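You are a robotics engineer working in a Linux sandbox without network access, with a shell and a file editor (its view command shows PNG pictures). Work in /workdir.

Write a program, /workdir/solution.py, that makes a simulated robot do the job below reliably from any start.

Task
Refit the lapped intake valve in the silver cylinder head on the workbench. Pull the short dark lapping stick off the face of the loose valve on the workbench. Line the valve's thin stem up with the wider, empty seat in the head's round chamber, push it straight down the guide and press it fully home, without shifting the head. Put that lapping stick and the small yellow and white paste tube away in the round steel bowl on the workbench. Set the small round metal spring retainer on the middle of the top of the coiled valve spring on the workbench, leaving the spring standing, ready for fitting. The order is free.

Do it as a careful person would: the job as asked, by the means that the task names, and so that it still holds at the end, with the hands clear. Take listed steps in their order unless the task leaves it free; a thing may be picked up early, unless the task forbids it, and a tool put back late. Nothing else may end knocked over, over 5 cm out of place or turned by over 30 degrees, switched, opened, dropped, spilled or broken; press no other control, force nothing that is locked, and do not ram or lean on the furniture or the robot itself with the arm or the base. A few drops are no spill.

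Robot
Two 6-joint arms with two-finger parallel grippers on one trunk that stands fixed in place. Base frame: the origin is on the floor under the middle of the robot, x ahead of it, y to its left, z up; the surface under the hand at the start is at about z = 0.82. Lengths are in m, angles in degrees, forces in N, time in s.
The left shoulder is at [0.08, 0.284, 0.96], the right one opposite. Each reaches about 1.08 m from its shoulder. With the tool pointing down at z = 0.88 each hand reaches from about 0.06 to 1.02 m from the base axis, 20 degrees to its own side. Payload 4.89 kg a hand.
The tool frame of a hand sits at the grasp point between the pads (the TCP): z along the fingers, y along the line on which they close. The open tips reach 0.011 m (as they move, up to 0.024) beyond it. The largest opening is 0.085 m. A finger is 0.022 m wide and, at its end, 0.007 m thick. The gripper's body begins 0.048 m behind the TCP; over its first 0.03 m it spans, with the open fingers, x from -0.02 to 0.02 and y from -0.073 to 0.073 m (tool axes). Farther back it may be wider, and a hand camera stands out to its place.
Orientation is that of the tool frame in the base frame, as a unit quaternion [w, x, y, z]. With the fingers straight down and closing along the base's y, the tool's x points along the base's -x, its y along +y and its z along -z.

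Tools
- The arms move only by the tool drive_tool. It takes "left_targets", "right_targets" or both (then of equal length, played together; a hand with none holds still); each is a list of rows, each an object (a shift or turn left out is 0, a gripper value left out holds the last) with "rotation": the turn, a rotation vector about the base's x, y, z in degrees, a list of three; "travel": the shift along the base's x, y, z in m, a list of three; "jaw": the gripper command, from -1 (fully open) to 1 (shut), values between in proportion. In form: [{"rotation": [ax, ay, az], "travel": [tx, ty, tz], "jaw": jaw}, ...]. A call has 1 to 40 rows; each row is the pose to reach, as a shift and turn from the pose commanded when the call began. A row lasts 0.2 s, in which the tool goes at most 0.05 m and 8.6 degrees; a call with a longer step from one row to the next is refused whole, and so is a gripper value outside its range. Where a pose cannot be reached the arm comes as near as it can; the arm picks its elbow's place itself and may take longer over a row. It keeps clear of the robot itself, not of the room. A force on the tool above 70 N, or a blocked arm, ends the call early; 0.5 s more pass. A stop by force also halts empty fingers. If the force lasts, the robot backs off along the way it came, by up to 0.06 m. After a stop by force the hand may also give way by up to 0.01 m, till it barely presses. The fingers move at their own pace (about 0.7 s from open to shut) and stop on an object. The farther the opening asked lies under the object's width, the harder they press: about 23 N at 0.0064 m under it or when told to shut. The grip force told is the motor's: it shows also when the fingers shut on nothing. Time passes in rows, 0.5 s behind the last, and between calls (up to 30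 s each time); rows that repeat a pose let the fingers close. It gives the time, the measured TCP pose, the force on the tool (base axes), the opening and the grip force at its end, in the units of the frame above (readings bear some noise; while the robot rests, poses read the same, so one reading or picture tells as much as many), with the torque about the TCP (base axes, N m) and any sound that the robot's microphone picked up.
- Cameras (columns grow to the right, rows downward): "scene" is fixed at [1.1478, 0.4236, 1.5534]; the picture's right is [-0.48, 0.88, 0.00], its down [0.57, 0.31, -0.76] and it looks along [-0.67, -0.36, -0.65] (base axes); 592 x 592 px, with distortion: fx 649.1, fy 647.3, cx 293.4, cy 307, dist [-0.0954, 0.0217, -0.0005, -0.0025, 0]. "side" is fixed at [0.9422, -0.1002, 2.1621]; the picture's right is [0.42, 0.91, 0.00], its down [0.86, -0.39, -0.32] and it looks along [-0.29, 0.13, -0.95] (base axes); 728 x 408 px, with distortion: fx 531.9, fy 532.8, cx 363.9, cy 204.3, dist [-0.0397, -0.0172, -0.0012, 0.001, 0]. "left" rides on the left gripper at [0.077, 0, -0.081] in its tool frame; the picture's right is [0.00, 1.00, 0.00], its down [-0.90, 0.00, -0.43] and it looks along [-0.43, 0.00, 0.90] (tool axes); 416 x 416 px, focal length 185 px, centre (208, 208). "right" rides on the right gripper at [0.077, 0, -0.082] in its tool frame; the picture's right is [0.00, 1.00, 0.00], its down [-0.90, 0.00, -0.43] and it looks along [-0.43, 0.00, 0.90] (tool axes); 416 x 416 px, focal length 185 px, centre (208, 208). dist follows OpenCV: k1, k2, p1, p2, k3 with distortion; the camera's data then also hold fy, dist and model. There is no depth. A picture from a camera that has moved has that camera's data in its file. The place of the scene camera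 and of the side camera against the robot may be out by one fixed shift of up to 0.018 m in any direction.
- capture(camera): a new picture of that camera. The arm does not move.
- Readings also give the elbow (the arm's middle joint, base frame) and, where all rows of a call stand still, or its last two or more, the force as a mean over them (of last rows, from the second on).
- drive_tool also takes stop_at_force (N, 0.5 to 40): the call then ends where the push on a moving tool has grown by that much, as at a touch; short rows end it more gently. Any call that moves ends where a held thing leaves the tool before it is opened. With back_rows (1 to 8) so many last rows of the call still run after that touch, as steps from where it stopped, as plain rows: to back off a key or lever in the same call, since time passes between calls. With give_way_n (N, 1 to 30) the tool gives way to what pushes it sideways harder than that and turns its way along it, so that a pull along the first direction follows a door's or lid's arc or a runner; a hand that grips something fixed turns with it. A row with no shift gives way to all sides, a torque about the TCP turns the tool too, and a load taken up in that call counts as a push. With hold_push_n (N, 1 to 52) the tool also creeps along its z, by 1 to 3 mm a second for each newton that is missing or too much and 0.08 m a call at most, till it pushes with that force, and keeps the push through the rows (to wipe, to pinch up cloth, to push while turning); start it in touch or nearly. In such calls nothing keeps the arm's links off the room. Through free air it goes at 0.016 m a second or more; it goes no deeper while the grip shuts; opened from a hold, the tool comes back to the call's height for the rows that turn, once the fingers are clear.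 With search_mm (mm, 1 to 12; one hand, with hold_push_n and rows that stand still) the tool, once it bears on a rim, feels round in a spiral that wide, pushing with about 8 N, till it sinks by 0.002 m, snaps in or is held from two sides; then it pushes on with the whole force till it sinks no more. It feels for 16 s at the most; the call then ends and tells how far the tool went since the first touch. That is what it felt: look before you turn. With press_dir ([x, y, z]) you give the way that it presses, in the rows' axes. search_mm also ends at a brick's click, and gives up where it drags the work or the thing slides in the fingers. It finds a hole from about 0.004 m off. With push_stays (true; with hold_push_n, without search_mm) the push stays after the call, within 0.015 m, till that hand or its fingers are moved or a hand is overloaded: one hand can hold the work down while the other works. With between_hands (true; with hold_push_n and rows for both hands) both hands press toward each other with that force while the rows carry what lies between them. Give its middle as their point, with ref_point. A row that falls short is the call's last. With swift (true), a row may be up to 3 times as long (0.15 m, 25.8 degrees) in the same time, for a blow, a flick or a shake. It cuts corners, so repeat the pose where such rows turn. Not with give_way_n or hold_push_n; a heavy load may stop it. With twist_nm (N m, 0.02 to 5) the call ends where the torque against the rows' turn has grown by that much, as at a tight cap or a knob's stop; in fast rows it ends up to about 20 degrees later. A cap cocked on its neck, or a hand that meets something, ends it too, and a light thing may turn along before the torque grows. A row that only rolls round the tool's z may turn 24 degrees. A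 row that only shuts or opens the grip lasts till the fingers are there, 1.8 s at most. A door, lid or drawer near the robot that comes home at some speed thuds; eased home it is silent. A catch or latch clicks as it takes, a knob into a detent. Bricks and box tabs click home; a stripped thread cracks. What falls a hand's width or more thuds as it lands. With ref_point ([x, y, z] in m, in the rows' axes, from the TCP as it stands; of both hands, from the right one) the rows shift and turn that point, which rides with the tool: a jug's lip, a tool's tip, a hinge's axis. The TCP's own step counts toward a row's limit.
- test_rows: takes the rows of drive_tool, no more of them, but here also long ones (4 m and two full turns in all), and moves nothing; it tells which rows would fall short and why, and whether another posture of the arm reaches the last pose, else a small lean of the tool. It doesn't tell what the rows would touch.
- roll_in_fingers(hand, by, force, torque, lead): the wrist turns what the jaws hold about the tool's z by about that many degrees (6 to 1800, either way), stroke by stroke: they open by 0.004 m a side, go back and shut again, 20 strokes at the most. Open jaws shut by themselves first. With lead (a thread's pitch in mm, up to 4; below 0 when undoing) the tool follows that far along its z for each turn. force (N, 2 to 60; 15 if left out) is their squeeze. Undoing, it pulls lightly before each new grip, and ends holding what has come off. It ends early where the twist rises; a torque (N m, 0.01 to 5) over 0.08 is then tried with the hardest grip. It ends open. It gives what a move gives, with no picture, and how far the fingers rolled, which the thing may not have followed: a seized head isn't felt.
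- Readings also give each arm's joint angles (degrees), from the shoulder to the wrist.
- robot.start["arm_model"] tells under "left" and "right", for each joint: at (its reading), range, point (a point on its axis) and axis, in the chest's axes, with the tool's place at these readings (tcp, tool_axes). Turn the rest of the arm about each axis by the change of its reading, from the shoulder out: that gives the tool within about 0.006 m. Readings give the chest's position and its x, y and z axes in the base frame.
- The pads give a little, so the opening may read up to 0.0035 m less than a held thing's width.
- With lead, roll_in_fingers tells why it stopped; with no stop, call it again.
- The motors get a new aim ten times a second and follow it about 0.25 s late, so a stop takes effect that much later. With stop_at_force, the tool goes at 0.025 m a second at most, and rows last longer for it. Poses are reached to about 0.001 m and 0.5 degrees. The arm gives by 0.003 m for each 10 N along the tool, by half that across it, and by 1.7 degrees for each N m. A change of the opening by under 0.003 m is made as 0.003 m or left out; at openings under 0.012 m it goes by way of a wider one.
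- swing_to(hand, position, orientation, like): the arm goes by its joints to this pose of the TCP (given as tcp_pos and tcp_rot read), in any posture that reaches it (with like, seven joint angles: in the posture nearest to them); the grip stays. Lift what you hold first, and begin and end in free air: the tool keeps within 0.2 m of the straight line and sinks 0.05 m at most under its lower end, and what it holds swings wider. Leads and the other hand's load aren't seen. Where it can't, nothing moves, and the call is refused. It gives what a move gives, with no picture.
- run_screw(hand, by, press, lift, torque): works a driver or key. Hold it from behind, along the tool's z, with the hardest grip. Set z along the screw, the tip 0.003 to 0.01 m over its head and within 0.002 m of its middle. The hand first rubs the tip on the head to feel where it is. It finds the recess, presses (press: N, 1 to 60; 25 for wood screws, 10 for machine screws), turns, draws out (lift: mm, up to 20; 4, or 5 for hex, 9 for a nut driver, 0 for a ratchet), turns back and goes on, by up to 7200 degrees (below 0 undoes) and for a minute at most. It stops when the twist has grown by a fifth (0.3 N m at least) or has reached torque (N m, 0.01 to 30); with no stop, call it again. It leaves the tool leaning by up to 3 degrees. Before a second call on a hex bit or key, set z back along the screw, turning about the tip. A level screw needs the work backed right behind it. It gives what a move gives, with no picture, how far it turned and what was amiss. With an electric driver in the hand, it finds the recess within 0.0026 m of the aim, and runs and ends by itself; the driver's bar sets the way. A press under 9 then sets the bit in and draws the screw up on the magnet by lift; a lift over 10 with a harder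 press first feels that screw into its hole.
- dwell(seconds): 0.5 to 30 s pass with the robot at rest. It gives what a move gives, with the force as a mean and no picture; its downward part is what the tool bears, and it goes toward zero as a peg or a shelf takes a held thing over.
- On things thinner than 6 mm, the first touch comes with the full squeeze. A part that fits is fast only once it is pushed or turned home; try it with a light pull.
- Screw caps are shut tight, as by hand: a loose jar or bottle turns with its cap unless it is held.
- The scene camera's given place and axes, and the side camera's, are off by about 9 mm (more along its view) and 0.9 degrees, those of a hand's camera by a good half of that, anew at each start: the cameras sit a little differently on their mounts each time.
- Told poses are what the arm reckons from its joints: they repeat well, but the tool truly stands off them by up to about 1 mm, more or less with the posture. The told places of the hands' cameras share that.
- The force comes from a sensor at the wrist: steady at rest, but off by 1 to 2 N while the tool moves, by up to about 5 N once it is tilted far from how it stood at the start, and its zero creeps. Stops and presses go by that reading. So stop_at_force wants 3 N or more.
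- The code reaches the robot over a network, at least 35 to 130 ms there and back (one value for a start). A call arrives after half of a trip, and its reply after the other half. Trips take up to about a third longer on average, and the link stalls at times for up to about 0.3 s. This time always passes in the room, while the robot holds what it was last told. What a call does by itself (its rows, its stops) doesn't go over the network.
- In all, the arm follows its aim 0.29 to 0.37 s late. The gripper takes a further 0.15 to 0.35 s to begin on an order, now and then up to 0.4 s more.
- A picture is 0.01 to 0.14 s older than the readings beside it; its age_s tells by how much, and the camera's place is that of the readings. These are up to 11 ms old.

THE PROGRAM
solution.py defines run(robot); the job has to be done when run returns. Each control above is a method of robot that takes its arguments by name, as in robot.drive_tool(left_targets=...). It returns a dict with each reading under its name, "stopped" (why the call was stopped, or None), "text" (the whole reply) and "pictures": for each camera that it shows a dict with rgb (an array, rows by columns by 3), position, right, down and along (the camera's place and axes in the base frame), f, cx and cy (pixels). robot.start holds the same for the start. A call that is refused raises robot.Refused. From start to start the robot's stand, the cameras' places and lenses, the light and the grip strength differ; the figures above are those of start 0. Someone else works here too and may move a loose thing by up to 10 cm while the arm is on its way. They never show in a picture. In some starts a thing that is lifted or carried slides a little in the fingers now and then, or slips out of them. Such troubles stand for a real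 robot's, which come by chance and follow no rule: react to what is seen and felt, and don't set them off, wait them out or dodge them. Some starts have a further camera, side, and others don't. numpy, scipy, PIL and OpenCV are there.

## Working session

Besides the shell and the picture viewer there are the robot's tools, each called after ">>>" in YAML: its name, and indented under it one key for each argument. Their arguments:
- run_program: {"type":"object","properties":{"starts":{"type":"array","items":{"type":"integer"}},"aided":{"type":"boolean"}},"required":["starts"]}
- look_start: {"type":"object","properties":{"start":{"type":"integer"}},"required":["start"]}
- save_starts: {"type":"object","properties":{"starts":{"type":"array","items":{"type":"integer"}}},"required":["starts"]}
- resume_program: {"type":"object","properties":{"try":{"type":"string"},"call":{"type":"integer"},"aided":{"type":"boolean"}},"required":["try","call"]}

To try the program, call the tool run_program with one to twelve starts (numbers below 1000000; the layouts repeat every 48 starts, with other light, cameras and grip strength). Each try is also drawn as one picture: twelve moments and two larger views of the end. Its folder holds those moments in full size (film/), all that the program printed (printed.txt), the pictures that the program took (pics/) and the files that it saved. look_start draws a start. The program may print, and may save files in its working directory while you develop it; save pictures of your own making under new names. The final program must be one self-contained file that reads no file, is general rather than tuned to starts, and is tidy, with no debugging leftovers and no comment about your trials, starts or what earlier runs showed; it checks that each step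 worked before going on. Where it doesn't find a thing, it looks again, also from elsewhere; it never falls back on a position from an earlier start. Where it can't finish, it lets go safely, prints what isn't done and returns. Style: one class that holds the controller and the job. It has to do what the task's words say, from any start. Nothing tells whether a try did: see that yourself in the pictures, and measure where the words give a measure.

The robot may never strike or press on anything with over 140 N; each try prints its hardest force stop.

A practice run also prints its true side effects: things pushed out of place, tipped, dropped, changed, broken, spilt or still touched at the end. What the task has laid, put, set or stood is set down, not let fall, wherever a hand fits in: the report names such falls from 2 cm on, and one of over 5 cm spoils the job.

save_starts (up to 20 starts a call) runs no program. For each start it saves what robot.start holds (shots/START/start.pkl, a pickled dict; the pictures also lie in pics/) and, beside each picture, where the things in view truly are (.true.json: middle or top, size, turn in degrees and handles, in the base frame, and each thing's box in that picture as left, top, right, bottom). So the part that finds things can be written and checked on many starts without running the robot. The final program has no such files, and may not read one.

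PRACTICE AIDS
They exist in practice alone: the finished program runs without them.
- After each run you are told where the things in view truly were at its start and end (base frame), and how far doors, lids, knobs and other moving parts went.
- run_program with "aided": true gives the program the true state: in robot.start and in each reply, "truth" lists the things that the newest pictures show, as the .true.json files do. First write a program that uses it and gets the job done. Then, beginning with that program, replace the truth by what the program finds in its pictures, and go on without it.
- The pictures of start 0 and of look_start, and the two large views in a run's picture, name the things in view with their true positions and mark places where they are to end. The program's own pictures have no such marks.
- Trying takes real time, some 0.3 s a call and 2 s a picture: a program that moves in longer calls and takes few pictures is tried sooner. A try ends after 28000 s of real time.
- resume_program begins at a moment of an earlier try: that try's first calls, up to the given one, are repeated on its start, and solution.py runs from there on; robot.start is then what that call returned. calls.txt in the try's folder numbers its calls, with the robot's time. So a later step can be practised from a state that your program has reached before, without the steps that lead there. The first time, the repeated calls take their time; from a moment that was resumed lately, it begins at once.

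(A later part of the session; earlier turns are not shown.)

```bash
cd /workdir; cat dev/main.py
```

```text
"""Refit the lapped intake valve, put its tools away and set the retainer on the spring.

Things are found by matching their outlines in the pictures of the two hand cameras. The left hand
holds the valve by its stem while the right pulls the stick off. The right hand then takes the
valve by its rim, has the stem's place measured by the left camera, and pushes it down the guide.
Lengths are in m unless they are said to be in mm. A pose is a 4 x 4 matrix.
"""
import itertools

import cv2
import numpy as np
from scipy.optimize import least_squares
from scipy.spatial.transform import Rotation

MM, DEG = 0.001, np.pi / 180
X, Y, Z = np.eye(3)
TABLE, BOWL_FLOOR = 0.82, 0.823
SIDES = {'left': 1, 'right': -1}
DOWNWARD = np.diag([-1.0, 1.0, -1.0])
FULL_OPENING = 0.085
CAMERA = np.array([0.077, 0, -0.081])
JOINTS = [0, 1, 3, 4, 5, 6]
YAWS = np.array([0, 30, -30, 60, -60, 90, -90, 120, -120, 150, -150, 180]) * DEG
MAP_MIDDLE, MAP_HALF, MAP_CELL = (0.6, 0), 0.7, 0.005
# The height that unknown things are taken to have: small ones, bulky ones, and bulky ones to be safe.
FLAT, LOW, TALL = 0.02, 0.05, 0.2
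TRIES = 12


# ---------------------------------------------------------------- geometry

def unit(v):
    return v / (np.linalg.norm(v, axis=-1, keepdims=True) + 1e-12)


def dot(a, b):
    return (a * b).sum(-1, keepdims=True)


def turn(vector):
    return Rotation.from_rotvec(vector).as_matrix()


def turn_between(start, end):
    return Rotation.from_matrix(end[:3, :3] @ start[:3, :3].T).as_rotvec()


def pose_of(position, rotation=np.eye(3)):
    return np.block([[rotation, np.reshape(position, (3, 1))], [np.zeros(3), 1]])


def pose_along(position, x, z):
    """The pose with this x axis and with its z axis as near to z as can be."""
    x = unit(x)
    z = unit(z - x * (z @ x))
    return pose_of(position, np.array([x, np.cross(z, x), z]).T)


def upright(position, yaw=0.0, lean=(0, 0, 0)):
    """A tool pose with the fingers down, turned about the vertical and then leant."""
    return pose_of(position, turn(lean) @ turn(Z * yaw) @ DOWNWARD)


def yaw_and_lean(pose):
    axis = np.cross(-Z, pose[:3, 2])
    lean = unit(axis) * np.arctan2(np.linalg.norm(axis), -pose[2, 2])
    level = turn(-lean) @ pose[:3, :3] @ DOWNWARD
    return np.arctan2(level[1, 0], level[0, 0]), lean


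def shift(x=0.0, y=0.0, z=0.0):
    return pose_of((x, y, z))


def spin(axis, degrees):
    return pose_of((0, 0, 0), turn(axis * degrees * DEG))


def inverse(pose):
    return np.linalg.inv(pose)


def at(pose):
    return pose[:3, 3]


def moved(pose, points):
    return np.asarray(points) @ pose[:3, :3].T + at(pose)


def apart(a, b):
    """The distance between two poses as seen from above."""
    return np.linalg.norm(a[:2, 3] - b[:2, 3])


def finger_reach(opening):
    """How far the finger tips stand out beyond the TCP."""
    return np.sqrt(0.057 ** 2 - (opening / 2 - 0.005) ** 2) - 0.033


def hand_points(opening):
    """Points on the outside of a hand, in its tool frame: fingers, links, body, wrist and camera."""
    half, tips = opening / 2, finger_reach(opening)
    slices = [(0, 0.011, half + 0.007, tips), (0, 0.011, half + 0.013, -0.005), (0, 0.018, half + 0.034, -0.03),
              (0, 0.02, 0.055 + half / 2, -0.05), (0, 0.038, 0.05, -0.085), (0, 0.045, 0.045, -0.14),
              (0, 0.06, 0.06, -0.22), (CAMERA[0], 0.024, 0.022, -0.07), (CAMERA[0], 0.024, 0.022, -0.11)]
    return np.array([(x + i * dx, j * dy, z) for x, dx, dy, z in slices
                     for i in (-1, 1) for j in (-1, -0.5, 0, 0.5, 1)])


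# ---------------------------------------------------------------- the parts
# An outline is a table of edge pieces, written in mm. Each lies on a circle (middle, axis, radius),
# at the place where the edge's outward normal makes a given angle with the axis in the picture.
# Its last three numbers tell whether the inside is lighter, greyer and yellower than the outside.

DARK, LIGHT, STEEL, GREY, YELLOW = (-1, 0, 0), (1, 0, 0), (0.3, 0.7, 0), (0, 1, 0), (0, 0, 1)


def arc(middle, axis, radius, tone, angles):
    return [[*np.multiply(middle, MM), *unit(np.array(axis, float)), radius * MM, angle * DEG, *tone]
            for angle in angles]


def ring(middle, radius, tone, count, axis=Z):
    return arc(middle, axis, radius, tone, np.arange(count) * 360 / count)


def rod(start, end, radius, tone, count):
    """Both flanks of a round part that lies along x; the radius may be a pair, for a taper."""
    radii = np.linspace(*np.broadcast_to(radius, 2), count)
    return [piece for x, r in zip(np.linspace(start, end, count), radii)
            for piece in arc((x, 0, 0), X, r, tone, (90, -90))]


def border(corners, tone, step):
    """Straight edges from corner to corner, with the inside on their left as seen from above."""
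    pieces = []
    for a, b in itertools.pairwise(np.array(corners, float)):
        count = round(np.linalg.norm(b - a) / step)
        for t in (np.arange(count) + 0.5) / count:
            pieces += arc((*(a + (b - a) * t), 0), (*(b - a), 0), 0, tone, [90])
    return pieces


# The valve's frame has its origin in the face and x along the stem; the stick shares it.
# The head's frame has its origin in the deck, above the guide of the empty seat.
STEM = rod(20, 65, 2.3, STEEL, 10) + 2 * arc((68, 0, 0), X, 2, STEEL, [0])
STEM_END = rod(41, 65, 2.3, GREY, 7) + 2 * arc((68, 0, 0), X, 2.2, GREY, (-30, 0, 30))
FACE = ring((0, 0, 0), 12.5, GREY, 24, X)
VALVE = (rod(20, 65, 2, GREY, 8) + 2 * arc((68, 0, 0), X, 1.5, GREY, (-30, 0, 30)) + rod(7, 12, 1.7, GREY, 2)
         + arc((17, 0, 0), X, 1, LIGHT, (150, 180, 210))
         + arc((0.5, 0, 0), X, 12.3, DARK, np.outer((8, 15, 30, 60, 90, 120, 150, 165), (1, -1)).ravel()))
SHAFT = (rod(-7, -13, (6, 4.8), DARK, 3) + rod(-19, -47, 4.1, DARK, 5) + rod(-19, -47, 2, GREY, 4)
         + arc((-52.3, 0, 0), X, 3, STEEL, (-30, 0, 30)) + rod(-55, -65, 4.8, GREY, 3) + rod(-55, -64, 3.2, LIGHT, 2)
         + arc((-69, 0, 0), X, 3, GREY, (150, 180, 210)))
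CUP = arc((-1, 0, 0), X, 8.8, DARK, (-90, -45, -15, -5, 5, 15, 45, 90))
TUBES = [border([(21, 11), (-28.5, 19), (-28.5, -19), (21, -11)], tone, 5)
         + border([(0, 14), (-19, 17), (-19, -17), (0, -14), (0, 14)], YELLOW, 5)
         + rod(28, 33, 7.3, tone, 2) + arc((35, 0, 0), X, 7.3, tone, (-20, 0, 20)) for tone in (LIGHT, DARK)]
DECK = (ring((3.2, -13.6, 0), 27, DARK, 24)
        + border([(-48.1, -60), (-48.1, 29), (-63.5, 29), (-63.5, -60), (-48.1, -60)], DARK, 8)
        + [piece for x, y in ((-31.9, -40.6), (-29.9, 19.4), (32.1, -40.6), (29.1, 19.4))
           for piece in ring((x, y, 0), 4.4, DARK, 12)])
SPRING_TOP = ring((0, 0, 0), 7.2, DARK, 20) + ring((0, 0, 0), 10.4, (0.4, -0.2, 0), 20)
SPRING_SIDE = ([piece for z in range(-33, -3, 4) for piece in arc((0, 0, z), Z, 10.4, DARK, (90, -90))]
               + arc((0, 0, -35), Z, 10.4, DARK, (120, 150, 180, 210, 240)) + ring((0, 0, 0), 7.2, DARK, 12))
RETAINERS = [ring((0, 0, 0), 10.7, tone, 20) + ring((0, 0, 4), 2.6, DARK, 10) for tone in (LIGHT, GREY, DARK)]

OUTLINES = {
    'head': [DECK], 'bowl': [ring((0, 0, -3), 74, GREY, 60)], 'tube': TUBES, 'spring': [SPRING_TOP, SPRING_SIDE],
    'retainer': RETAINERS, 'valve and stick': [VALVE + SHAFT], 'stick': [SHAFT + CUP],
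    'valve': [VALVE + arc((0.5, 0, 0), X, 12.3, DARK, (172, 177, 183, 188))],
}
PARTED = ('valve', 'stick')
# How each lies at rest: the height of its origin in mm, and the slope of its x axis (None if round).
RESTS = {'head': (90, 0), 'bowl': (60, None), 'tube': (10, 0), 'spring': (36, None), 'retainer': (2, None),
         'valve and stick': (12.4, 5), 'stick': (9, 3), 'valve': (12.3, -9)}
# For a close look from above: the height of the TCP over the bench in mm, and the score that is sure.
LOOKS = {'head': (190, 0.75), 'bowl': (160, 0.48), 'tube': (110, 0.62), 'spring': (90, 0.7), 'retainer': (85, 0.75),
         'valve and stick': (135, 0.64), 'stick': (105, 0.55), 'valve': (105, 0.6)}
LIKELY = 0.65
# How each is taken, in mm: where along x, how far above that the TCP is, the opening before,
# and the least and the greatest width of a good grip.
GRASPS = {'tube': (6, 16, 52, 17, 42), 'retainer': (0, 24.8, 32, 9, 23), 'stick': (-34, 17, 24, 6, 13),
          'valve and stick': (28, 14, 24, 3, 7), 'valve': (28, 14, 22, 3, 7)}
# The room that the bulky things take up, in mm: from and to in x, from and to in y, and their height.
BULKS = {'head': (-88, 65, -96, 79, 90), 'tube': (-29, 35, -19, 19, 0), 'spring': (-11, 11, -11, 11, 38)}
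DECK_MIDDLE, DECK_HALF = (-0.015, -0.015), 0.054
PITCHES = (0, 15, -15, 30, -30, 45, -45)
TIP = np.array([0.068, 0, 0])
GUIDE_DEPTH, SEAT_DEPTH = 0.033, 0.009
SEATED = ring((0, 0, -9), 12.5, LIGHT, 24)

# Tool poses in the valve's frame: on the stem, on the stick, and round the rim.
ON_STEM = shift(0.028, 0, 0.014) @ spin(X, 180)
ON_STICK = spin(X, -90) @ shift(-0.038, 0, 0.016) @ spin(X, 180)
ON_RIM = pose_along((-0.0175, 0, 0), Z, X)


def trace(outline, positions, rotations, eye):
    """Edge points and their outward normals for several poses of an outline, as seen from eye."""
    middle = positions[:, None] + outline[:, :3] @ rotations.transpose(0, 2, 1)
    axis = outline[:, 3:6] @ rotations.transpose(0, 2, 1)
    sight = unit(middle - eye)
    across = unit(np.cross(sight, axis) + 1e-9)
    normal = np.cos(outline[:, 7:8]) * np.cross(across, sight) + np.sin(outline[:, 7:8]) * across
    return middle + outline[:, 6:7] * unit(normal - axis * dot(axis, normal)), normal


def skin_of(name):
    """Points on the outside of a thing, in its own frame."""
    outline = np.array(OUTLINES[name][0])
    return np.vstack([outline[:, :3] + outline[:, 6:7] * np.cross(outline[:, 3:6], side)
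                      for side in (X, -X, Y, -Y, Z, -Z)])


def middle_of(name, pose):
    points = np.array(OUTLINES[name][0])[:, :3]
    return moved(pose, (points.min(0) + points.max(0)) / 2 * (name != 'head'))


# ---------------------------------------------------------------- pictures
# A view is a picture with its camera's pose. Its colours are scaled so that the bench is white.
# 'free' marks the pixels that the hand does not hide.

def blur(image, sigma):
    return cv2.GaussianBlur(image, (0, 0), sigma)


def sample(image, pixels, mode=cv2.INTER_LINEAR):
    return cv2.remap(image, pixels.astype(np.float32), None, mode)


def project(view, points):
    local = (points - at(view['pose'])) @ view['pose'][:3, :3]
    return local[..., :2] / np.maximum(local[..., 2:], MM) * view['f'] + view['centre']


def on_level(view, pixels, z=TABLE):
    eye = at(view['pose'])
    rays = np.insert((pixels - view['centre']) / view['f'], 2, 1, -1) @ view['pose'][:3, :3].T
    return eye + rays * (z - eye[2]) / rays[..., 2:]


def level_grid(middle, half, step, z):
    offsets = np.arange(-half, half + step / 2, step)
    x, y = np.meshgrid(middle[0] + offsets, middle[1] + offsets, indexing='ij')
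    return np.dstack([x, y, np.full_like(x, z)])


def tones(image):
    """Lightness, greyness and yellowness."""
    light = image.mean(2)
    red, green, blue = (image / (light[..., None] + 0.15)).transpose(2, 0, 1)
    return light, blue - red, green - blue


def bench_in(view, points):
    """For points on the bench: whether a view shows them well, how light, and whether in a foreign colour."""
    pixels = project(view, points)
    light, grey, yellow = tones(sample(blur(view['image'], 1.5), pixels))
    near = np.linalg.norm(points[..., :2] - at(view['pose'])[:2], axis=2) < 0.22
    return near & (sample(view['free'], pixels) > 0.99), light, (np.abs(grey) > 0.13) | (np.abs(yellow) > 0.14)


def slopes_of(plane):
    return np.dstack([cv2.Sobel(plane, -1, 1, 0), cv2.Sobel(plane, -1, 0, 1)])


def edge_maps(image, sigma):
    """The slopes of the three tones, evened out so that any clear edge gives about 1."""
    light, grey, yellow = tones(blur(image, sigma))
    maps = []
    for tone, faint in ((light, 0.1 * (blur(light, 4 * sigma) + 0.2)), (grey, 0.05), (yellow, 0.08)):
        slope = slopes_of(tone) * (sigma / 3)
        maps.append(slope / np.sqrt(2 * blur((slope ** 2).sum(2), 2.5 * sigma) + faint ** 2)[..., None])
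    return maps


def doubled(image):
    return cv2.resize(image, None, fx=2, fy=2, interpolation=cv2.INTER_CUBIC)


def make_view(picture, opening, wood):
    axes = Rotation.from_matrix(np.array([picture[key] for key in ('right', 'down', 'along')]).T).as_matrix()
    image = (picture['rgb'] / wood).astype(np.float32)
    rows, columns = np.indices(image.shape[:2])
    aside = np.maximum(np.abs(columns - picture['cx']) - opening * 750 - 25, 0)
    return {'pose': pose_of(picture['position'], axes), 'f': picture['f'], 'image': image,
            'centre': np.array([picture['cx'], picture['cy']]) - 0.5,
            'free': (rows < picture['cy'] + 22 + aside / 2).astype(np.float32),
            'edges': edge_maps(doubled(image), 1.4), 'signed': True}


def changes(view, earlier, z):
    """A view with only those edges, of either sign, that an earlier view of the level z does not have."""
    back = project(earlier, on_level(view, np.indices(view['free'].shape).T, z))
    now, before = (slopes_of(np.log(blur(doubled(image.mean(2)), 1.2).clip(0) + 0.15))
                   for image in (view['image'], sample(earlier['image'], back, cv2.INTER_CUBIC)))
    slack = 0.15 + 0.35 * cv2.dilate(np.linalg.norm(before, axis=2), np.ones((3, 3)))
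    strength = (2.5 * (np.linalg.norm(now - before, axis=2) - slack)).clip(0, 1)
    return dict(view, edges=[unit(now - before) * strength[..., None]], signed=False,
                free=view['free'] * sample(earlier['free'], back))


def remounted(view, mount):
    return dict(view, pose=view['pose'] @ pose_of(mount[:3], turn(mount[3:])))


def between_fingers(view):
    return dict(view, free=np.ones_like(view['free']))


def match(view, outline, positions, rotations):
    """How well the picture bears out an outline in each of several poses: about 1 at best."""
    points, normals = trace(outline, positions, rotations, at(view['pose']))
    pixels = project(view, points)
    inward = unit(pixels - project(view, points + normals * 1e-4))
    support = sum(dot(sample(slopes, 2 * pixels + 0.5), inward)[..., 0] * weights
                  for slopes, weights in zip(view['edges'], outline[:, 8:].T) if weights.any())
    support = support if view['signed'] else support ** 2
    return (support * sample(view['free'], pixels)).sum(1) / np.abs(outline[:, 8:]).sum()


def fit(sights, pose, spread):
    """The pose near the given one that best explains pairs of a view and an outline, and its score.

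    The spread tells how far the pose may be off: along its own axes in mm, about them in degrees.
    """
    sights = [(view, np.array(outline)) for view, outline in sights]
    random = np.random.default_rng(0)
    scale = np.multiply(spread, [MM] * 3 + [DEG] * 3)
    best, width = np.zeros(6), np.eye(6)
    for count in [1500] + [200] * 14:
        tries = best + random.normal(size=(count, 6)) @ width * (scale > 0)
        tries[0] = best
        positions = moved(pose, (tries * scale)[:, :3])
        rotations = pose[:3, :3] @ turn((tries * scale)[:, 3:])
        scores = np.mean([match(view, outline, positions, rotations) for view, outline in sights], 0)
        order = np.argsort(0.003 * (tries ** 2).sum(1) - scores)[:16]
        best, rest = tries[order[0]], tries[order] - tries[order[0]]
        width = np.linalg.cholesky(0.8 * rest.T @ rest / len(rest) + 0.15 * width.T @ width).T
    return pose_of(positions[order[0]], rotations[order[0]]), scores[order[0]]


def refit(view, name, pose, spread):
    """The best fit of any of a thing's outlines."""
    return max((fit([(view, outline)], pose, spread) for outline in OUTLINES[name]), key=lambda sighting: sighting[1])


def scan(view, outline, z, middle, half, turns):
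    """The few likeliest level poses of an outline at height z, within a square about middle."""
    outline = np.array(outline)
    step = max(1.2 * MM, (view['pose'][2, 3] - z) / view['f'])
    edge = int(np.max(np.linalg.norm(outline[:, :2], axis=1) + outline[:, 6]) / step) + 2
    grid = level_grid(middle, half + edge * step, step, z)
    pixels = project(view, grid)
    free = cv2.erode(sample(view['free'], pixels), np.ones((7, 7)))
    planes = [slopes[..., k] * free for slopes in edge_maps(sample(view['image'], pixels, cv2.INTER_CUBIC), 1.0)
              for k in (1, 0)]
    size = len(grid) - 2 * edge
    angles = np.arange(turns) * 360 * DEG / turns
    scores = np.zeros((turns, size, size), np.float32)
    shapes = trace(outline, np.zeros((turns, 3)), turn(angles[:, None] * Z), 100 * Z)
    for score, points, normals in zip(scores, *shapes):
        weights = -(outline[:, 8:, None] * normals[:, None, :2]).reshape(-1, 6).astype(np.float32)
        for piece, k in np.argwhere(np.abs(weights) > 0.1):
            i, j = np.round(points[piece, :2] / step).astype(int) + edge
            score += weights[piece, k] * planes[k][i:i + size, j:j + size]
    best = scores.max(0)
    peaks = np.argwhere((best == cv2.dilate(best, np.ones((13, 13)))) & (best > 0))
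    return [pose_of(grid[i + edge, j + edge], turn(Z * angles[scores[:, i, j].argmax()]))
            for i, j in sorted(peaks, key=lambda cell: -best[tuple(cell)])[:4]]


def spot(view, name, middle, half, surface=TABLE):
    """Poses in which a thing may lie on a level surface, with their scores, the best first."""
    height, slope = RESTS[name]
    found = []
    for outline in OUTLINES[name]:
        for pose in scan(view, outline, surface + height * MM, middle, half, 1 if slope is None else 72):
            loose = 9 if outline is SPRING_SIDE else 3
            found.append(fit([(view, outline)], pose @ spin(Y, -(slope or 0)),
                             (loose, loose, 0, 0, 0, 0 if slope is None else 3)))
    return sorted(found, key=lambda sighting: -sighting[1])


def spot_all(view, name):
    return spot(view, name, at(view['pose']) + 0.02 * X, 0.17)


def likely(name, sightings):
    """The few poses among the sightings of a thing that are worth a closer look, the best first."""
    return [pose for pose, score in sorted(sightings, key=lambda sighting: -sighting[1])[:3]
            if score > LIKELY * LOOKS[name][1]]


def spot_on_head(view, name, head):
    """The likeliest pose and its score, in a view of changes, for a thing on the deck or leaning out of the port."""
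    outline = np.array(rod(12, 65, 2.3, LIGHT, 12) + FACE if name == 'valve' else OUTLINES[name][0])
    outline[:, 8:] = LIGHT
    height, slope = RESTS[name]
    deck = moved(head, level_grid(DECK_MIDDLE, DECK_HALF, 3 * MM, 0).reshape(-1, 3))
    port = moved(head, level_grid((0, 0), 0.015, 3 * MM, 0).reshape(-1, 3))
    found = []
    for dip in (-(slope or 0), 25, 40, 55, 70) if name == 'valve' else (-(slope or 0),):
        poses = []
        for yaw in range(0, 360, 10):
            tilt = spin(Z, yaw) @ spin(Y, dip)
            positions = port - moved(tilt, TIP) if dip > 20 else deck - middle_of(name, tilt)
            positions[:, 2] = head[2, 3] + max(height * MM, -moved(tilt, TIP)[2] - GUIDE_DEPTH)
            scores = match(view, outline, positions, tilt[None, :3, :3])
            poses.append((scores.max(), shift(*positions[scores.argmax()]) @ tilt))
        found.append(fit([(view, outline)], max(poses, key=lambda pose: pose[0])[1], (2, 2, 1, 0, 4, 3)))
    return max(found, key=lambda sighting: sighting[1])


def grain_matches(first, second, middle, search):
    """Where patches of the bench's grain lie in two views: (pixel, pixel, sharpness) for each."""
    grid, grain, usable = level_grid(middle, 0.16, MM, TABLE), [], True
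    for view in (first, second):
        pixels = project(view, grid)
        flat = np.log(sample(view['image'].mean(2), pixels, cv2.INTER_CUBIC).clip(0) + 0.08)
        grain.append(blur(flat, 1) - blur(flat, 5))
        usable &= cv2.erode(sample(view['free'], pixels), np.ones((41, 41))) > 0.99
    size, wide = 16, 16 + search
    for i, j in itertools.product(range(wide, len(grid) - wide, size), repeat=2):
        if not usable[i, j]:
            continue
        scores = cv2.matchTemplate(grain[1][i - wide:i + wide + 1, j - wide:j + wide + 1],
                                   grain[0][i - size:i + size + 1, j - size:j + size + 1], cv2.TM_CCOEFF_NORMED)
        peak = np.array(np.unravel_index(scores.argmax(), scores.shape))
        if scores.max() < 0.75 or np.abs(peak - search).max() == search:
            continue
        s = scores[peak[0] - 1:peak[0] + 2, peak[1] - 1:peak[1] + 2]
        mixed = (s[0, 2] + s[2, 0] - s[0, 0] - s[2, 2]) / 4
        bend = np.array([[2 * s[1, 1] - s[0, 1] - s[2, 1], mixed], [mixed, 2 * s[1, 1] - s[1, 0] - s[1, 2]]])
        if np.linalg.eigvalsh(bend)[0] > 0.01:
            offset = peak - search + np.linalg.solve(bend, [s[2, 1] - s[0, 1], s[1, 2] - s[1, 0]]) / 2
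            yield (project(first, grid[i, j]), project(second, grid[i, j] + [*offset * MM, 0]),
                   np.linalg.cholesky(bend * 10))


def find_mount(views, middle):
    """The shift and turn of a camera on its mount that make its views of the bench agree."""
    def misfit(mount):
        gaps = [(on_level(remounted(a, mount), in_a) - on_level(remounted(b, mount), in_b))[:, None, :2] @ sharpness
                for a, b, in_a, in_b, sharpness in pairs]
        return np.r_[np.concatenate(gaps).ravel() / (0.3 * MM), mount / 0.01]

    mount = np.zeros(6)
    for search, loss in ((24, 'soft_l1'), (5, 'cauchy'), (2, 'cauchy')):
        pairs = []
        for a, b in itertools.combinations(views, 2):
            if matches := list(grain_matches(remounted(a, mount), remounted(b, mount), middle, search)):
                pairs.append((a, b, *map(np.array, zip(*matches))))
        mount = least_squares(misfit, mount, loss=loss, x_scale=MM).x
    return mount
```

```bash
cd /workdir; sed -n 1,430p dev/job.py
```

```text
# ---------------------------------------------------------------- the robot at work

class ValveRefit:
    """The controller and the job. What goes wrong raises RuntimeError, and the step is tried anew."""

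    def __init__(self, robot):
        self.robot, self.state = robot, robot.start
        self.arms, self.chest = robot.start['arm_model'], np.array(robot.start['chest position'])
        self.wood, self.mounts = {}, {}
        self.cells = level_grid(MAP_MIDDLE, MAP_HALF, MAP_CELL, TABLE)
        self.clutter, self.litter = np.full(self.cells.shape[:2], 0.5), np.zeros(self.cells.shape[:2])
        self.view, self.earlier_views = None, {}
        self.places, self.sightings, self.doubted = {}, {}, {}
        self.loads, self.grips, self.tried = {}, {}, []
        self.stuck_together = True

    # ------------------------------------------------------------ arms

    def tool(self, hand):
        turned = Rotation.from_quat(np.roll(self.state[hand + '_tcp_rot'], -1))
        return pose_of(self.state[hand + '_tcp_pos'], turned.as_matrix())

    def width(self, hand):
        return self.state[hand + '_width']

    def holder(self, name):
        return next((hand for hand, load in self.loads.items() if load == name), None)

    def carried(self, hand):
        return self.tool(hand) @ self.grips[hand]

    def call(self, control, **arguments):
        """Work a control, make sure that both hands still have their loads, and tell why it stopped."""
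        try:
            self.state = getattr(self.robot, control)(**arguments)
        except self.robot.Refused as refusal:
            raise RuntimeError(f'a move was refused: {refusal}') from refusal
        if 'pop' in self.state['text']:
            self.note_parting()
        stopped = self.state['stopped'] or ''
        for hand, name in self.loads.items():
            if self.width(hand) < 2.5 * MM or f'({hand} hand): the held thing left' in stopped:
                self.places[self.loads.pop(hand)] = self.carried(hand)
                raise RuntimeError(f'the {name} slipped out of the {hand} hand')
        return stopped

    def note_parting(self):
        self.stuck_together = False
        self.loads = {hand: 'valve' if name == 'valve and stick' else name for hand, name in self.loads.items()}

    def joints_for(self, hand, pose, joints, spare):
        """Joint angles near the given ones that reach a pose with some degrees to spare; else None."""
        arm, joints = self.arms[hand], np.array(joints, float)
        for _ in range(12):
            link, axes, pivots = pose_of(self.chest), [], []
            for i in JOINTS:
                axis, pivot = np.array(arm['axis'][i]), pose_of(arm['point'][i])
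                axes.append(link[:3, :3] @ axis)
                pivots.append(at(link @ pivot))
                link = link @ pivot @ spin(axis, joints[i] - arm['at'][i]) @ inverse(pivot)
            tool = link @ pose_of(arm['tcp'], np.transpose(arm['tool_axes']))
            error = np.r_[at(pose) - at(tool), 0.3 * turn_between(tool, pose)]
            if np.linalg.norm(error) < 0.5 * MM:
                low, high = np.array(arm['range'])[JOINTS].T
                margin = min(*(joints[JOINTS] - low) / (1, 1, 5, 1, 1, 1), *high - joints[JOINTS])
                return joints if margin > spare and np.min(pivots[:-1], 0)[2] > TABLE + 0.08 else None
            slopes = np.c_[np.cross(axes, at(tool) - np.array(pivots)), 0.3 * np.array(axes)]
            step = np.linalg.solve(slopes @ slopes.T + 1e-5 * np.eye(6), slopes @ error)
            joints[JOINTS] += step.clip(-0.4, 0.4) / DEG
        return None

    def can_follow(self, hand, poses, spare=0.5):
        joints = self.state[hand + '_joint angles']
        return (all((joints := self.joints_for(hand, pose, joints, 0.5)) is not None for pose in poses)
                and self.joints_for(hand, poses[-1], joints, spare) is not None)

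    def route(self, hand, goal, pace=0.04, spare=0.5):
        """A pose for each row on the straight way to a goal, turning whichever way the wrist can."""
        start = self.tool(hand)
        (yaw, lean), (last_yaw, last_lean) = yaw_and_lean(start), yaw_and_lean(goal)
        way, short = at(goal) - at(start), (last_yaw - yaw + np.pi) % (2 * np.pi) - np.pi
        for sweep in (short, short - np.copysign(2 * np.pi, short)):
            count = int(max(np.linalg.norm(way) / pace, np.linalg.norm([sweep, *(last_lean - lean)]) / (7 * DEG))) + 1
            poses = [upright(at(start) + way * t, yaw + sweep * t, lean + (last_lean - lean) * t)
                     for t in np.arange(1, count + 1) / count]
            if self.can_follow(hand, poses, spare):
                return poses
        return None

    def reaches(self, hand, pose):
        return self.route(hand, pose, spare=4) is not None

    def follow(self, hand, poses, opening=None, guard=None):
        """Drive through poses. With a guard, in N, stop at a touch and tell whether there was one."""
        if poses is None:
            raise RuntimeError(f'a place is out of the {hand} hand\'s reach')
        jaw = {} if opening is None else {'jaw': 1 - 2 * float(opening) / FULL_OPENING}
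        options = {'stop_at_force': guard} if guard else {}
        start = self.tool(hand)
        for first in range(0, len(poses), 22):
            part = poses[first:first + 22]
            rows = [{'travel': (at(pose) - at(start)).tolist(), 'rotation': (turn_between(start, pose) / DEG).tolist(),
                     **jaw} for pose in part]
            if stopped := self.call('drive_tool', **{hand + '_targets': rows}, **options):
                if 'row 1 ' in stopped and 'the held thing left' in stopped:
                    return self.follow(hand, poses[first:], opening, guard)
                if guard:
                    return True
                raise RuntimeError(stopped)
            start = part[-1]
        if np.linalg.norm(at(start) - at(self.tool(hand))) > 0.008:
            raise RuntimeError(f'the {hand} hand fell short of its goal')
        return False

    def move(self, hand, goal, opening=None, pace=0.025, guard=None):
        return self.follow(hand, self.route(hand, goal, pace), opening, guard)

    def rise(self, hand, height):
        self.move(hand, shift(z=height) @ self.tool(hand), pace=0.015)

    def back_off(self, hand, distance):
        self.move(hand, self.tool(hand) @ shift(z=-distance))

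    def set_jaws(self, hand, opening):
        self.call('drive_tool', **{hand + '_targets': [{'jaw': 1 - 2 * float(opening) / FULL_OPENING}]})
        return self.width(hand)

    # ------------------------------------------------------------ keeping clear of things

    def note_clutter(self, view):
        """Mark on the map where a view shows something other than bare wood."""
        seen, light, foreign = bench_in(view, self.cells)
        self.clutter += 0.25 * seen * (light > 0.4) * (foreign - self.clutter)

    def note_litter(self, name):
        """Mark the small or dark things that the last view shows round a thing, until that is in the hand."""
        seen, light, foreign = bench_in(self.view, self.cells)
        dark = light < 0.55 * cv2.morphologyEx(light, cv2.MORPH_CLOSE, np.ones((9, 9)))
        marks = np.uint8(seen & (dark | (light > 0.4) & foreign) & (self.relief() <= FLAT))
        own = np.transpose(self.cells_under(moved(self.places[name], skin_of(name)))[::-1])
        cv2.fillConvexPoly(marks, cv2.convexHull(np.int32(own)), 0)
        self.litter = cv2.morphologyEx(marks, cv2.MORPH_OPEN, np.ones((3, 3)))

    def relief(self, assumed=LOW):
        """The height of what stands on each cell of the map, with an assumed one for unknown things."""
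        unknown, known = np.uint8(self.clutter > 0.55), np.zeros_like(self.clutter)
        for name in self.places.keys() & {'bowl', *BULKS}:
            x, y = moved(inverse(self.places[name]), self.cells).transpose(2, 0, 1)[:2] / MM
            if name == 'bowl':
                outside = np.hypot(x, y) - 77
                height = np.interp(np.hypot(x, y), (47, 69), (0, 60))
            else:
                *box, height = BULKS[name]
                outside = np.max([box[0] - x, x - box[1], box[2] - y, y - box[3]], 0)
            unknown[outside < 15] = 0
            known = np.maximum(known, (outside < 4) * height * MM)
        unknown = cv2.dilate(cv2.erode(unknown, np.ones((5, 5))), np.ones((7, 7)))
        return np.max([known, unknown * assumed, self.litter * FLAT], 0)

    def depths(self):
        """How far each cell of the map lies inside the ground plan of things; below 0 where it is free."""
        taken = np.uint8(self.relief() > 0)
        inside, outside = (cv2.distanceTransform(mask, cv2.DIST_L2, 5) for mask in (taken, 1 - taken))
        return (inside - outside) * MAP_CELL

    def cells_under(self, points):
        index = np.round((points - self.cells[0, 0])[..., :2] / MAP_CELL).astype(int).clip(0, len(self.cells) - 1)
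        return index[..., 0], index[..., 1]

    def gaps(self, hand, poses, opening=None, floor=-1.0, assumed=LOW):
        """How far the hand and its load are above things in each pose; the bare bench counts as floor."""
        points = hand_points(self.width(hand) if opening is None else opening)
        if hand in self.loads:
            points = np.vstack([points, moved(self.grips[hand], skin_of(self.loads[hand]))])
        points = np.array([moved(pose, points) for pose in poses])
        heights = self.relief(assumed)[self.cells_under(points)]
        return (points[..., 2] - TABLE - np.where(heights > 0, heights, floor)).min(1)

    def leeways(self, poses, opening):
        """The room that an empty hand has on its way into each pose, where things may overhang a little."""
        points = np.vstack([hand_points(opening) - back * Z for back in np.arange(5) * 0.015])
        points = np.array([moved(pose, points) for pose in poses])
        cells, z = self.cells_under(points), points[..., 2] - TABLE
        beside = 0.4 * (0.05 - z).clip(0) * (1 - self.litter[cells]) - self.depths()[cells]
        likely_room, sure_room = (np.maximum(beside, np.where(beside < 0, z - self.relief(assumed)[cells], 0)).min(1)
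                                  for assumed in (LOW, TALL))
        return 0.8 * likely_room.clip(max=4 * MM) + 0.2 * sure_room.clip(max=4 * MM)

    def best(self, hand, poses, room):
        """The index of the first pose within reach that has enough room or, if none has, of the roomiest."""
        for index in np.argsort(-np.round(room, 3).clip(max=4 * MM), kind='stable'):
            if self.reaches(hand, poses[index]):
                return index
        raise RuntimeError(f'a place is out of the {hand} hand\'s reach')

    def choose(self, hand, poses, opening=None, assumed=LOW):
        return poses[self.best(hand, poses, self.gaps(hand, poses, opening, assumed=assumed))]

    def overhung(self, point):
        """Whether the bowl or the head stands close by a point on the bench."""
        near = np.linalg.norm(self.cells[..., :2] - point[:2], axis=2) < 0.015
        return self.relief()[near].max(initial=0) > 0.055

    def open_ground(self, near, room):
        """The nearest point on the bench with this much room round it."""
        points = self.cells[self.depths() < -room]
        return points[np.linalg.norm(points - near, axis=1).argmin()]

    def free_spots(self, near):
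        """Points on the bench that both hands reach: the roomy ones first, and of those the nearest."""
        points, room = self.cells[::4, ::4].reshape(-1, 3), -self.depths()[::4, ::4].ravel()
        cost = np.linalg.norm(points - near, axis=1) - 5 * room.clip(max=0.11)
        for name, place in ({name: poses[0] for name, poses in self.sightings.items() if poses} | self.places).items():
            edges = moved(place, np.array(OUTLINES[name][0])[:, :3])
            cost += np.linalg.norm(points[:, None] - edges, axis=2).min(1) < 0.075
        shared = (np.abs(points[:, 0] - 0.5) < 0.11) & (np.abs(points[:, 1]) < 0.3)
        return points[shared][np.argsort(cost[shared])]

    def way_out(self, point, ways):
        """Of several level directions, the one that leads from a point to open ground, and not too far off."""
        paths = point + ways[:, None] * np.linspace(0, 0.1, 11)[:, None]
        depths, remote = self.depths()[self.cells_under(paths)], np.linalg.norm(paths[..., :2], axis=2) - 0.82
        return ways[(depths + 5 * (depths + 0.015).clip(0) + remote.clip(0)).sum(1).argmin()]

    def crossing(self, hand, goal):
        """Poses that lead clear of things from above the hand to above a goal.

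        A load goes slowly and low, and rather round tall things than over them. An empty hand goes
        high over unknown things if it can. A hand that cannot cross leaning crosses upright.
        """
        loaded, start = hand in self.loads, self.tool(hand)
        if direct := self.route(hand, goal, 0.015 if loaded else 0.04):
            aside = np.outer(np.sin(np.linspace(0, np.pi, len(direct) + 1)), np.cross(Z, at(goal) - at(start)))
            ways = [start, *direct], [upright(at(pose), yaw_and_lean(pose)[0]) for pose in [start, *direct]]
            for assumed, way in itertools.product([LOW] if loaded else [TALL, LOW], ways):
                plans = []
                for bulge in (0, 0.15, -0.15, 0.3, -0.3, 0.45, -0.45) if list(self.loads) == [hand] else (0,):
                    poses = np.array(way)
                    poses[:, :3, 3] += aside * bulge
                    gaps = self.gaps(hand, poses, floor=0.01, assumed=assumed)
                    height = np.max(poses[:, 2, 3] - gaps) + (0.015 if loaded else 0.03)
                    poses[:, 2, 3] = poses[:, 2, 3].clip(height)
                    plans.append((height + 0.05 * abs(bulge), poses))
                for _, poses in sorted(plans, key=lambda plan: plan[0]):
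                    if self.can_follow(hand, poses):
                        return poses
        raise RuntimeError(f'a place is out of the {hand} hand\'s reach')

    def travel(self, hand, goal, opening=None):
        """Go up, across and warily down."""
        poses = self.crossing(hand, goal)
        if not np.allclose(poses[0], self.tool(hand), atol=MM):
            self.move(hand, poses[0], pace=0.015 if hand in self.loads else 0.03)
        self.follow(hand, poses[1:], opening)
        if not np.allclose(poses[-1], goal, atol=MM) and self.move(hand, goal, pace=0.005, guard=4):
            raise RuntimeError(f'something is in the {hand} hand\'s way')

    def park(self, hand):
        home = upright((0.4, 0.5 * SIDES[hand], TABLE + 0.33))
        if hand not in self.loads and apart(self.tool(hand), home) > 0.02:
            self.travel(hand, home)

    # ------------------------------------------------------------ finding things

    def picture(self, hand):
        self.call('dwell', seconds=0.5)
        return self.robot.capture(camera=hand)['pictures'][hand]

    def look(self, hand):
        view = make_view(self.picture(hand), self.width(hand), self.wood[hand])
        self.view = remounted(view, self.mounts[hand])
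        return self.view

    def look_down(self, hand, point, height):
        """A view from above a point, or from as near as can be, with the TCP at this height over the bench."""
        self.park('right' if hand == 'left' else 'left')
        eye = np.array([*point[:2], TABLE + height - CAMERA[2]])
        outward = unit((point - self.arms[hand]['point'][0]) * (1, 1, 0))
        poses = [upright(eye - outward * short, yaw, np.cross(outward, Z) * lean * DEG) @ shift(*-CAMERA)
                 for short in (0, 0.05, 0.1, 0.2) for lean in (0, 15, 30) for yaw in YAWS]
        poses = [pose for pose in poses if abs(pose[2, 0]) < 0.15]
        self.travel(hand, self.choose(hand, poses, assumed=TALL if height < 0.15 else LOW))
        self.note_clutter(self.look(hand))
        return self.view

    def calibrate(self, hand):
        """Learn the colour of the bench, and how the hand's camera sits on its mount."""
        pictures = []
        for x, y, yaw in ((0.45, 0.25, 100), (0.45, 0.25, 0), (0.45, 0.25, -100), (0.52, 0.22, 0)):
            self.move(hand, upright((x, y * SIDES[hand], TABLE + 0.16), yaw * DEG), FULL_OPENING, pace=0.04)
            pictures.append(self.picture(hand))
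        self.wood[hand] = np.median([picture['rgb'][20:200, 100:316] for picture in pictures], axis=(0, 1, 2))
        views = [make_view(picture, FULL_OPENING, self.wood[hand]) for picture in pictures]
        self.mounts[hand] = find_mount(views, (0.43, 0.25 * SIDES[hand]))

    def sweep(self, near):
        """Views that cover the bench, the nearest first. Tall things may stand at its far side."""
        points = [np.array([x, y, TABLE]) for x in (0.36, 0.55, 0.74) for y in (0.33, 0.08, -0.08, -0.33)]
        for point in sorted(points, key=lambda p: (p[1] * near[1] < 0, np.linalg.norm(p - near))):
            hand = 'left' if point[1] > 0 else 'right'
            if hand not in self.loads and not (self.loads and abs(point[1]) < 0.2):
                yield self.look_down(hand, point, 0.17 if point[0] < 0.7 else 0.24)

    def hand_for(self, place, favourite):
        """The favourite hand, unless it is empty and the other is free and much nearer to a place."""
        def distance(hand):
            return apart(place, pose_of(self.arms[hand]['point'][0])) - 0.3 * (hand == favourite)

        return favourite if self.loads else min(SIDES, key=distance)

    def guesses(self, name, favourite):
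        """Where a thing may be: where it was, round about there, and wherever the bench shows its like."""
        last = self.places.get(name)
        yield from self.sightings.pop(name, [])
        if last is not None:
            yield last
            yield from likely(name, spot_all(self.look_down(self.hand_for(last, favourite), at(last), 0.22), name))
        for view in self.sweep(self.cells.mean((0, 1)) if last is None else at(last)):
            yield from likely(name, spot_all(view, name))

    def keep_view(self, name):
        self.earlier_views[name] = dict(self.view, pose=inverse(self.places[name]) @ self.view['pose'], edges=None)

    def changes_in(self, name, z):
        """Look at the head or the bowl, and give what has changed at height z since a view of it was kept."""
        self.find(name, 'right')
        earlier = self.earlier_views[name]
        return changes(self.view, dict(earlier, pose=self.places[name] @ earlier['pose']), z)

    def fallen_on_head(self, name):
        """Tell whether a thing that was lost over the head lies on it, and if so note where."""
        head, last = self.places.get('head'), self.places.get(name)
        if name not in GRASPS or last is None or head is None or last[2, 3] < head[2, 3] or apart(last, head) > 0.15:
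            return False
        place, score = spot_on_head(self.changes_in('head', head[2, 3]), name, self.places['head'])
        if score > 0.5:
            self.places[name] = place
        return score > 0.5

    def inspect(self, hand, name, place, surface=TABLE):
        """The exact pose of a thing that is near this place, seen from above; else None.

        The camera stands aside where something may overhang the thing. A long thing may lie propped up.
        """
        height, sure = LOOKS[name]
        for _ in range(4):
            middle = eye = middle_of(name, place)
            if name in GRASPS and surface == TABLE and self.overhung(middle):
                eye = self.open_ground(middle, 0.06)
            view = self.look_down(hand, eye, height * MM + surface - TABLE)
            place, score = next(iter(spot(view, name, middle, 0.07, surface)), (None, 0))
            if score < LIKELY * sure:
                return None
            if np.linalg.norm((middle_of(name, place) - middle)[:2]) < 0.012:
                if score <= sure and name in GRASPS and RESTS[name][1] is not None:
                    propped, score = refit(view, name, place, (2, 2, 4, 8, 8, 2))
                    place = shift(z=max(propped[2, 3] - place[2, 3], 0) / 2) @ place
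                return place if score > sure else None
        return None

    def find(self, name, favourite):
        """Note where a thing is, and tell which hand has seen it from close by."""
        for guess in self.guesses(name, favourite):
            hand = self.hand_for(guess, favourite)
            if (place := self.inspect(hand, name, guess)) is not None:
                self.places[name] = place
                if name in ('head', 'bowl') and name not in self.earlier_views:
                    self.keep_view(name)
                return hand
        raise RuntimeError(f'the {name} was not found')

    def known(self, name):
        if name not in self.places:
            self.find(name, next(iter(self.loads), 'right'))
        return self.places[name]

    def still_there(self, hand, name, leeway):
        """The pose of a thing that the hand is about to meet, seen past the fingers; None if it seems to have moved.

        A place that was doubted, and where the thing has then been found again, is trusted.
        """
        place = self.places[name]
        pose, score = refit(between_fingers(self.look(hand)), name, place, (3, 3, 0, 0, 0, 2))
        if score > LIKELY * LOOKS[name][1] and apart(pose, place) < leeway:
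            return pose
        doubted, self.doubted[name] = self.doubted.get(name, place), place
        return place if doubted is not place and apart(doubted, place) < 0.002 else None

    # ------------------------------------------------------------ taking and putting

    def grip(self, hand, name, place, least, most):
        """Shut the fingers on a thing, which they centre, and note how it sits in them."""
        opening = self.width(hand)
        if not least < self.set_jaws(hand, 0) < most:
            self.set_jaws(hand, opening)
            raise RuntimeError(f'the {hand} hand missed the {name}')
        grip = inverse(self.tool(hand)) @ place
        self.loads[hand], self.grips[hand] = name, shift(y=-middle_of(name, grip)[1]) @ grip
        self.places.pop(name, None)
        self.litter[:] = 0

    def release(self, hand, widen):
        self.places[self.loads.pop(hand)] = self.carried(hand)
        self.set_jaws(hand, self.width(hand) + widen)

    def grasps(self, name):
        """Tool poses for taking a thing properly, the plainest first, all with the finger tips off its support."""
        along, above, opening = np.multiply(GRASPS[name][:3], MM)
        place, slope = self.places[name], RESTS[name][1]
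        lowest = place[2, 3] - RESTS[name][0] * MM + (2 if slope else 0.5) * MM
        poses = []
        for pitch, yaw in itertools.product(PITCHES, YAWS + np.pi if slope is None else (0, np.pi)):
            pose = place @ shift(along) @ spin(Z, yaw / DEG) @ spin(Y, pitch) @ shift(z=above) @ spin(X, 180)
            excess = max(lowest - moved(pose, hand_points(opening))[:, 2].min(), 0) / -pose[2, 2]
            if excess <= max(finger_reach(opening) - above - 2.5 * MM, 0):
                poses.append(pose @ shift(z=-excess))
        return poses

    def pinches(self, name, surface):
        """Ways to get hold of a thing anyhow, as pairs of a tool pose and a width.

        It is pinched or, with a width of 0, pressed on with shut fingers. The tube's flat tail gives no hold.
        """
        place, outline = self.places[name], np.array(OUTLINES[name][0])
        along, breadth = outline[:, 0], 2 * (np.abs(outline[:, 1]) + outline[:, 6])
        middle, length = (along.min() + along.max()) / 2, np.ptp(along)
        holds = [(x, yaw, breadth[np.abs(along - x) < 0.012].max())
                 for x in middle + np.multiply((0, 0.2, -0.2, 0.45, -0.45), length) if name != 'tube' or x > -0.015
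```

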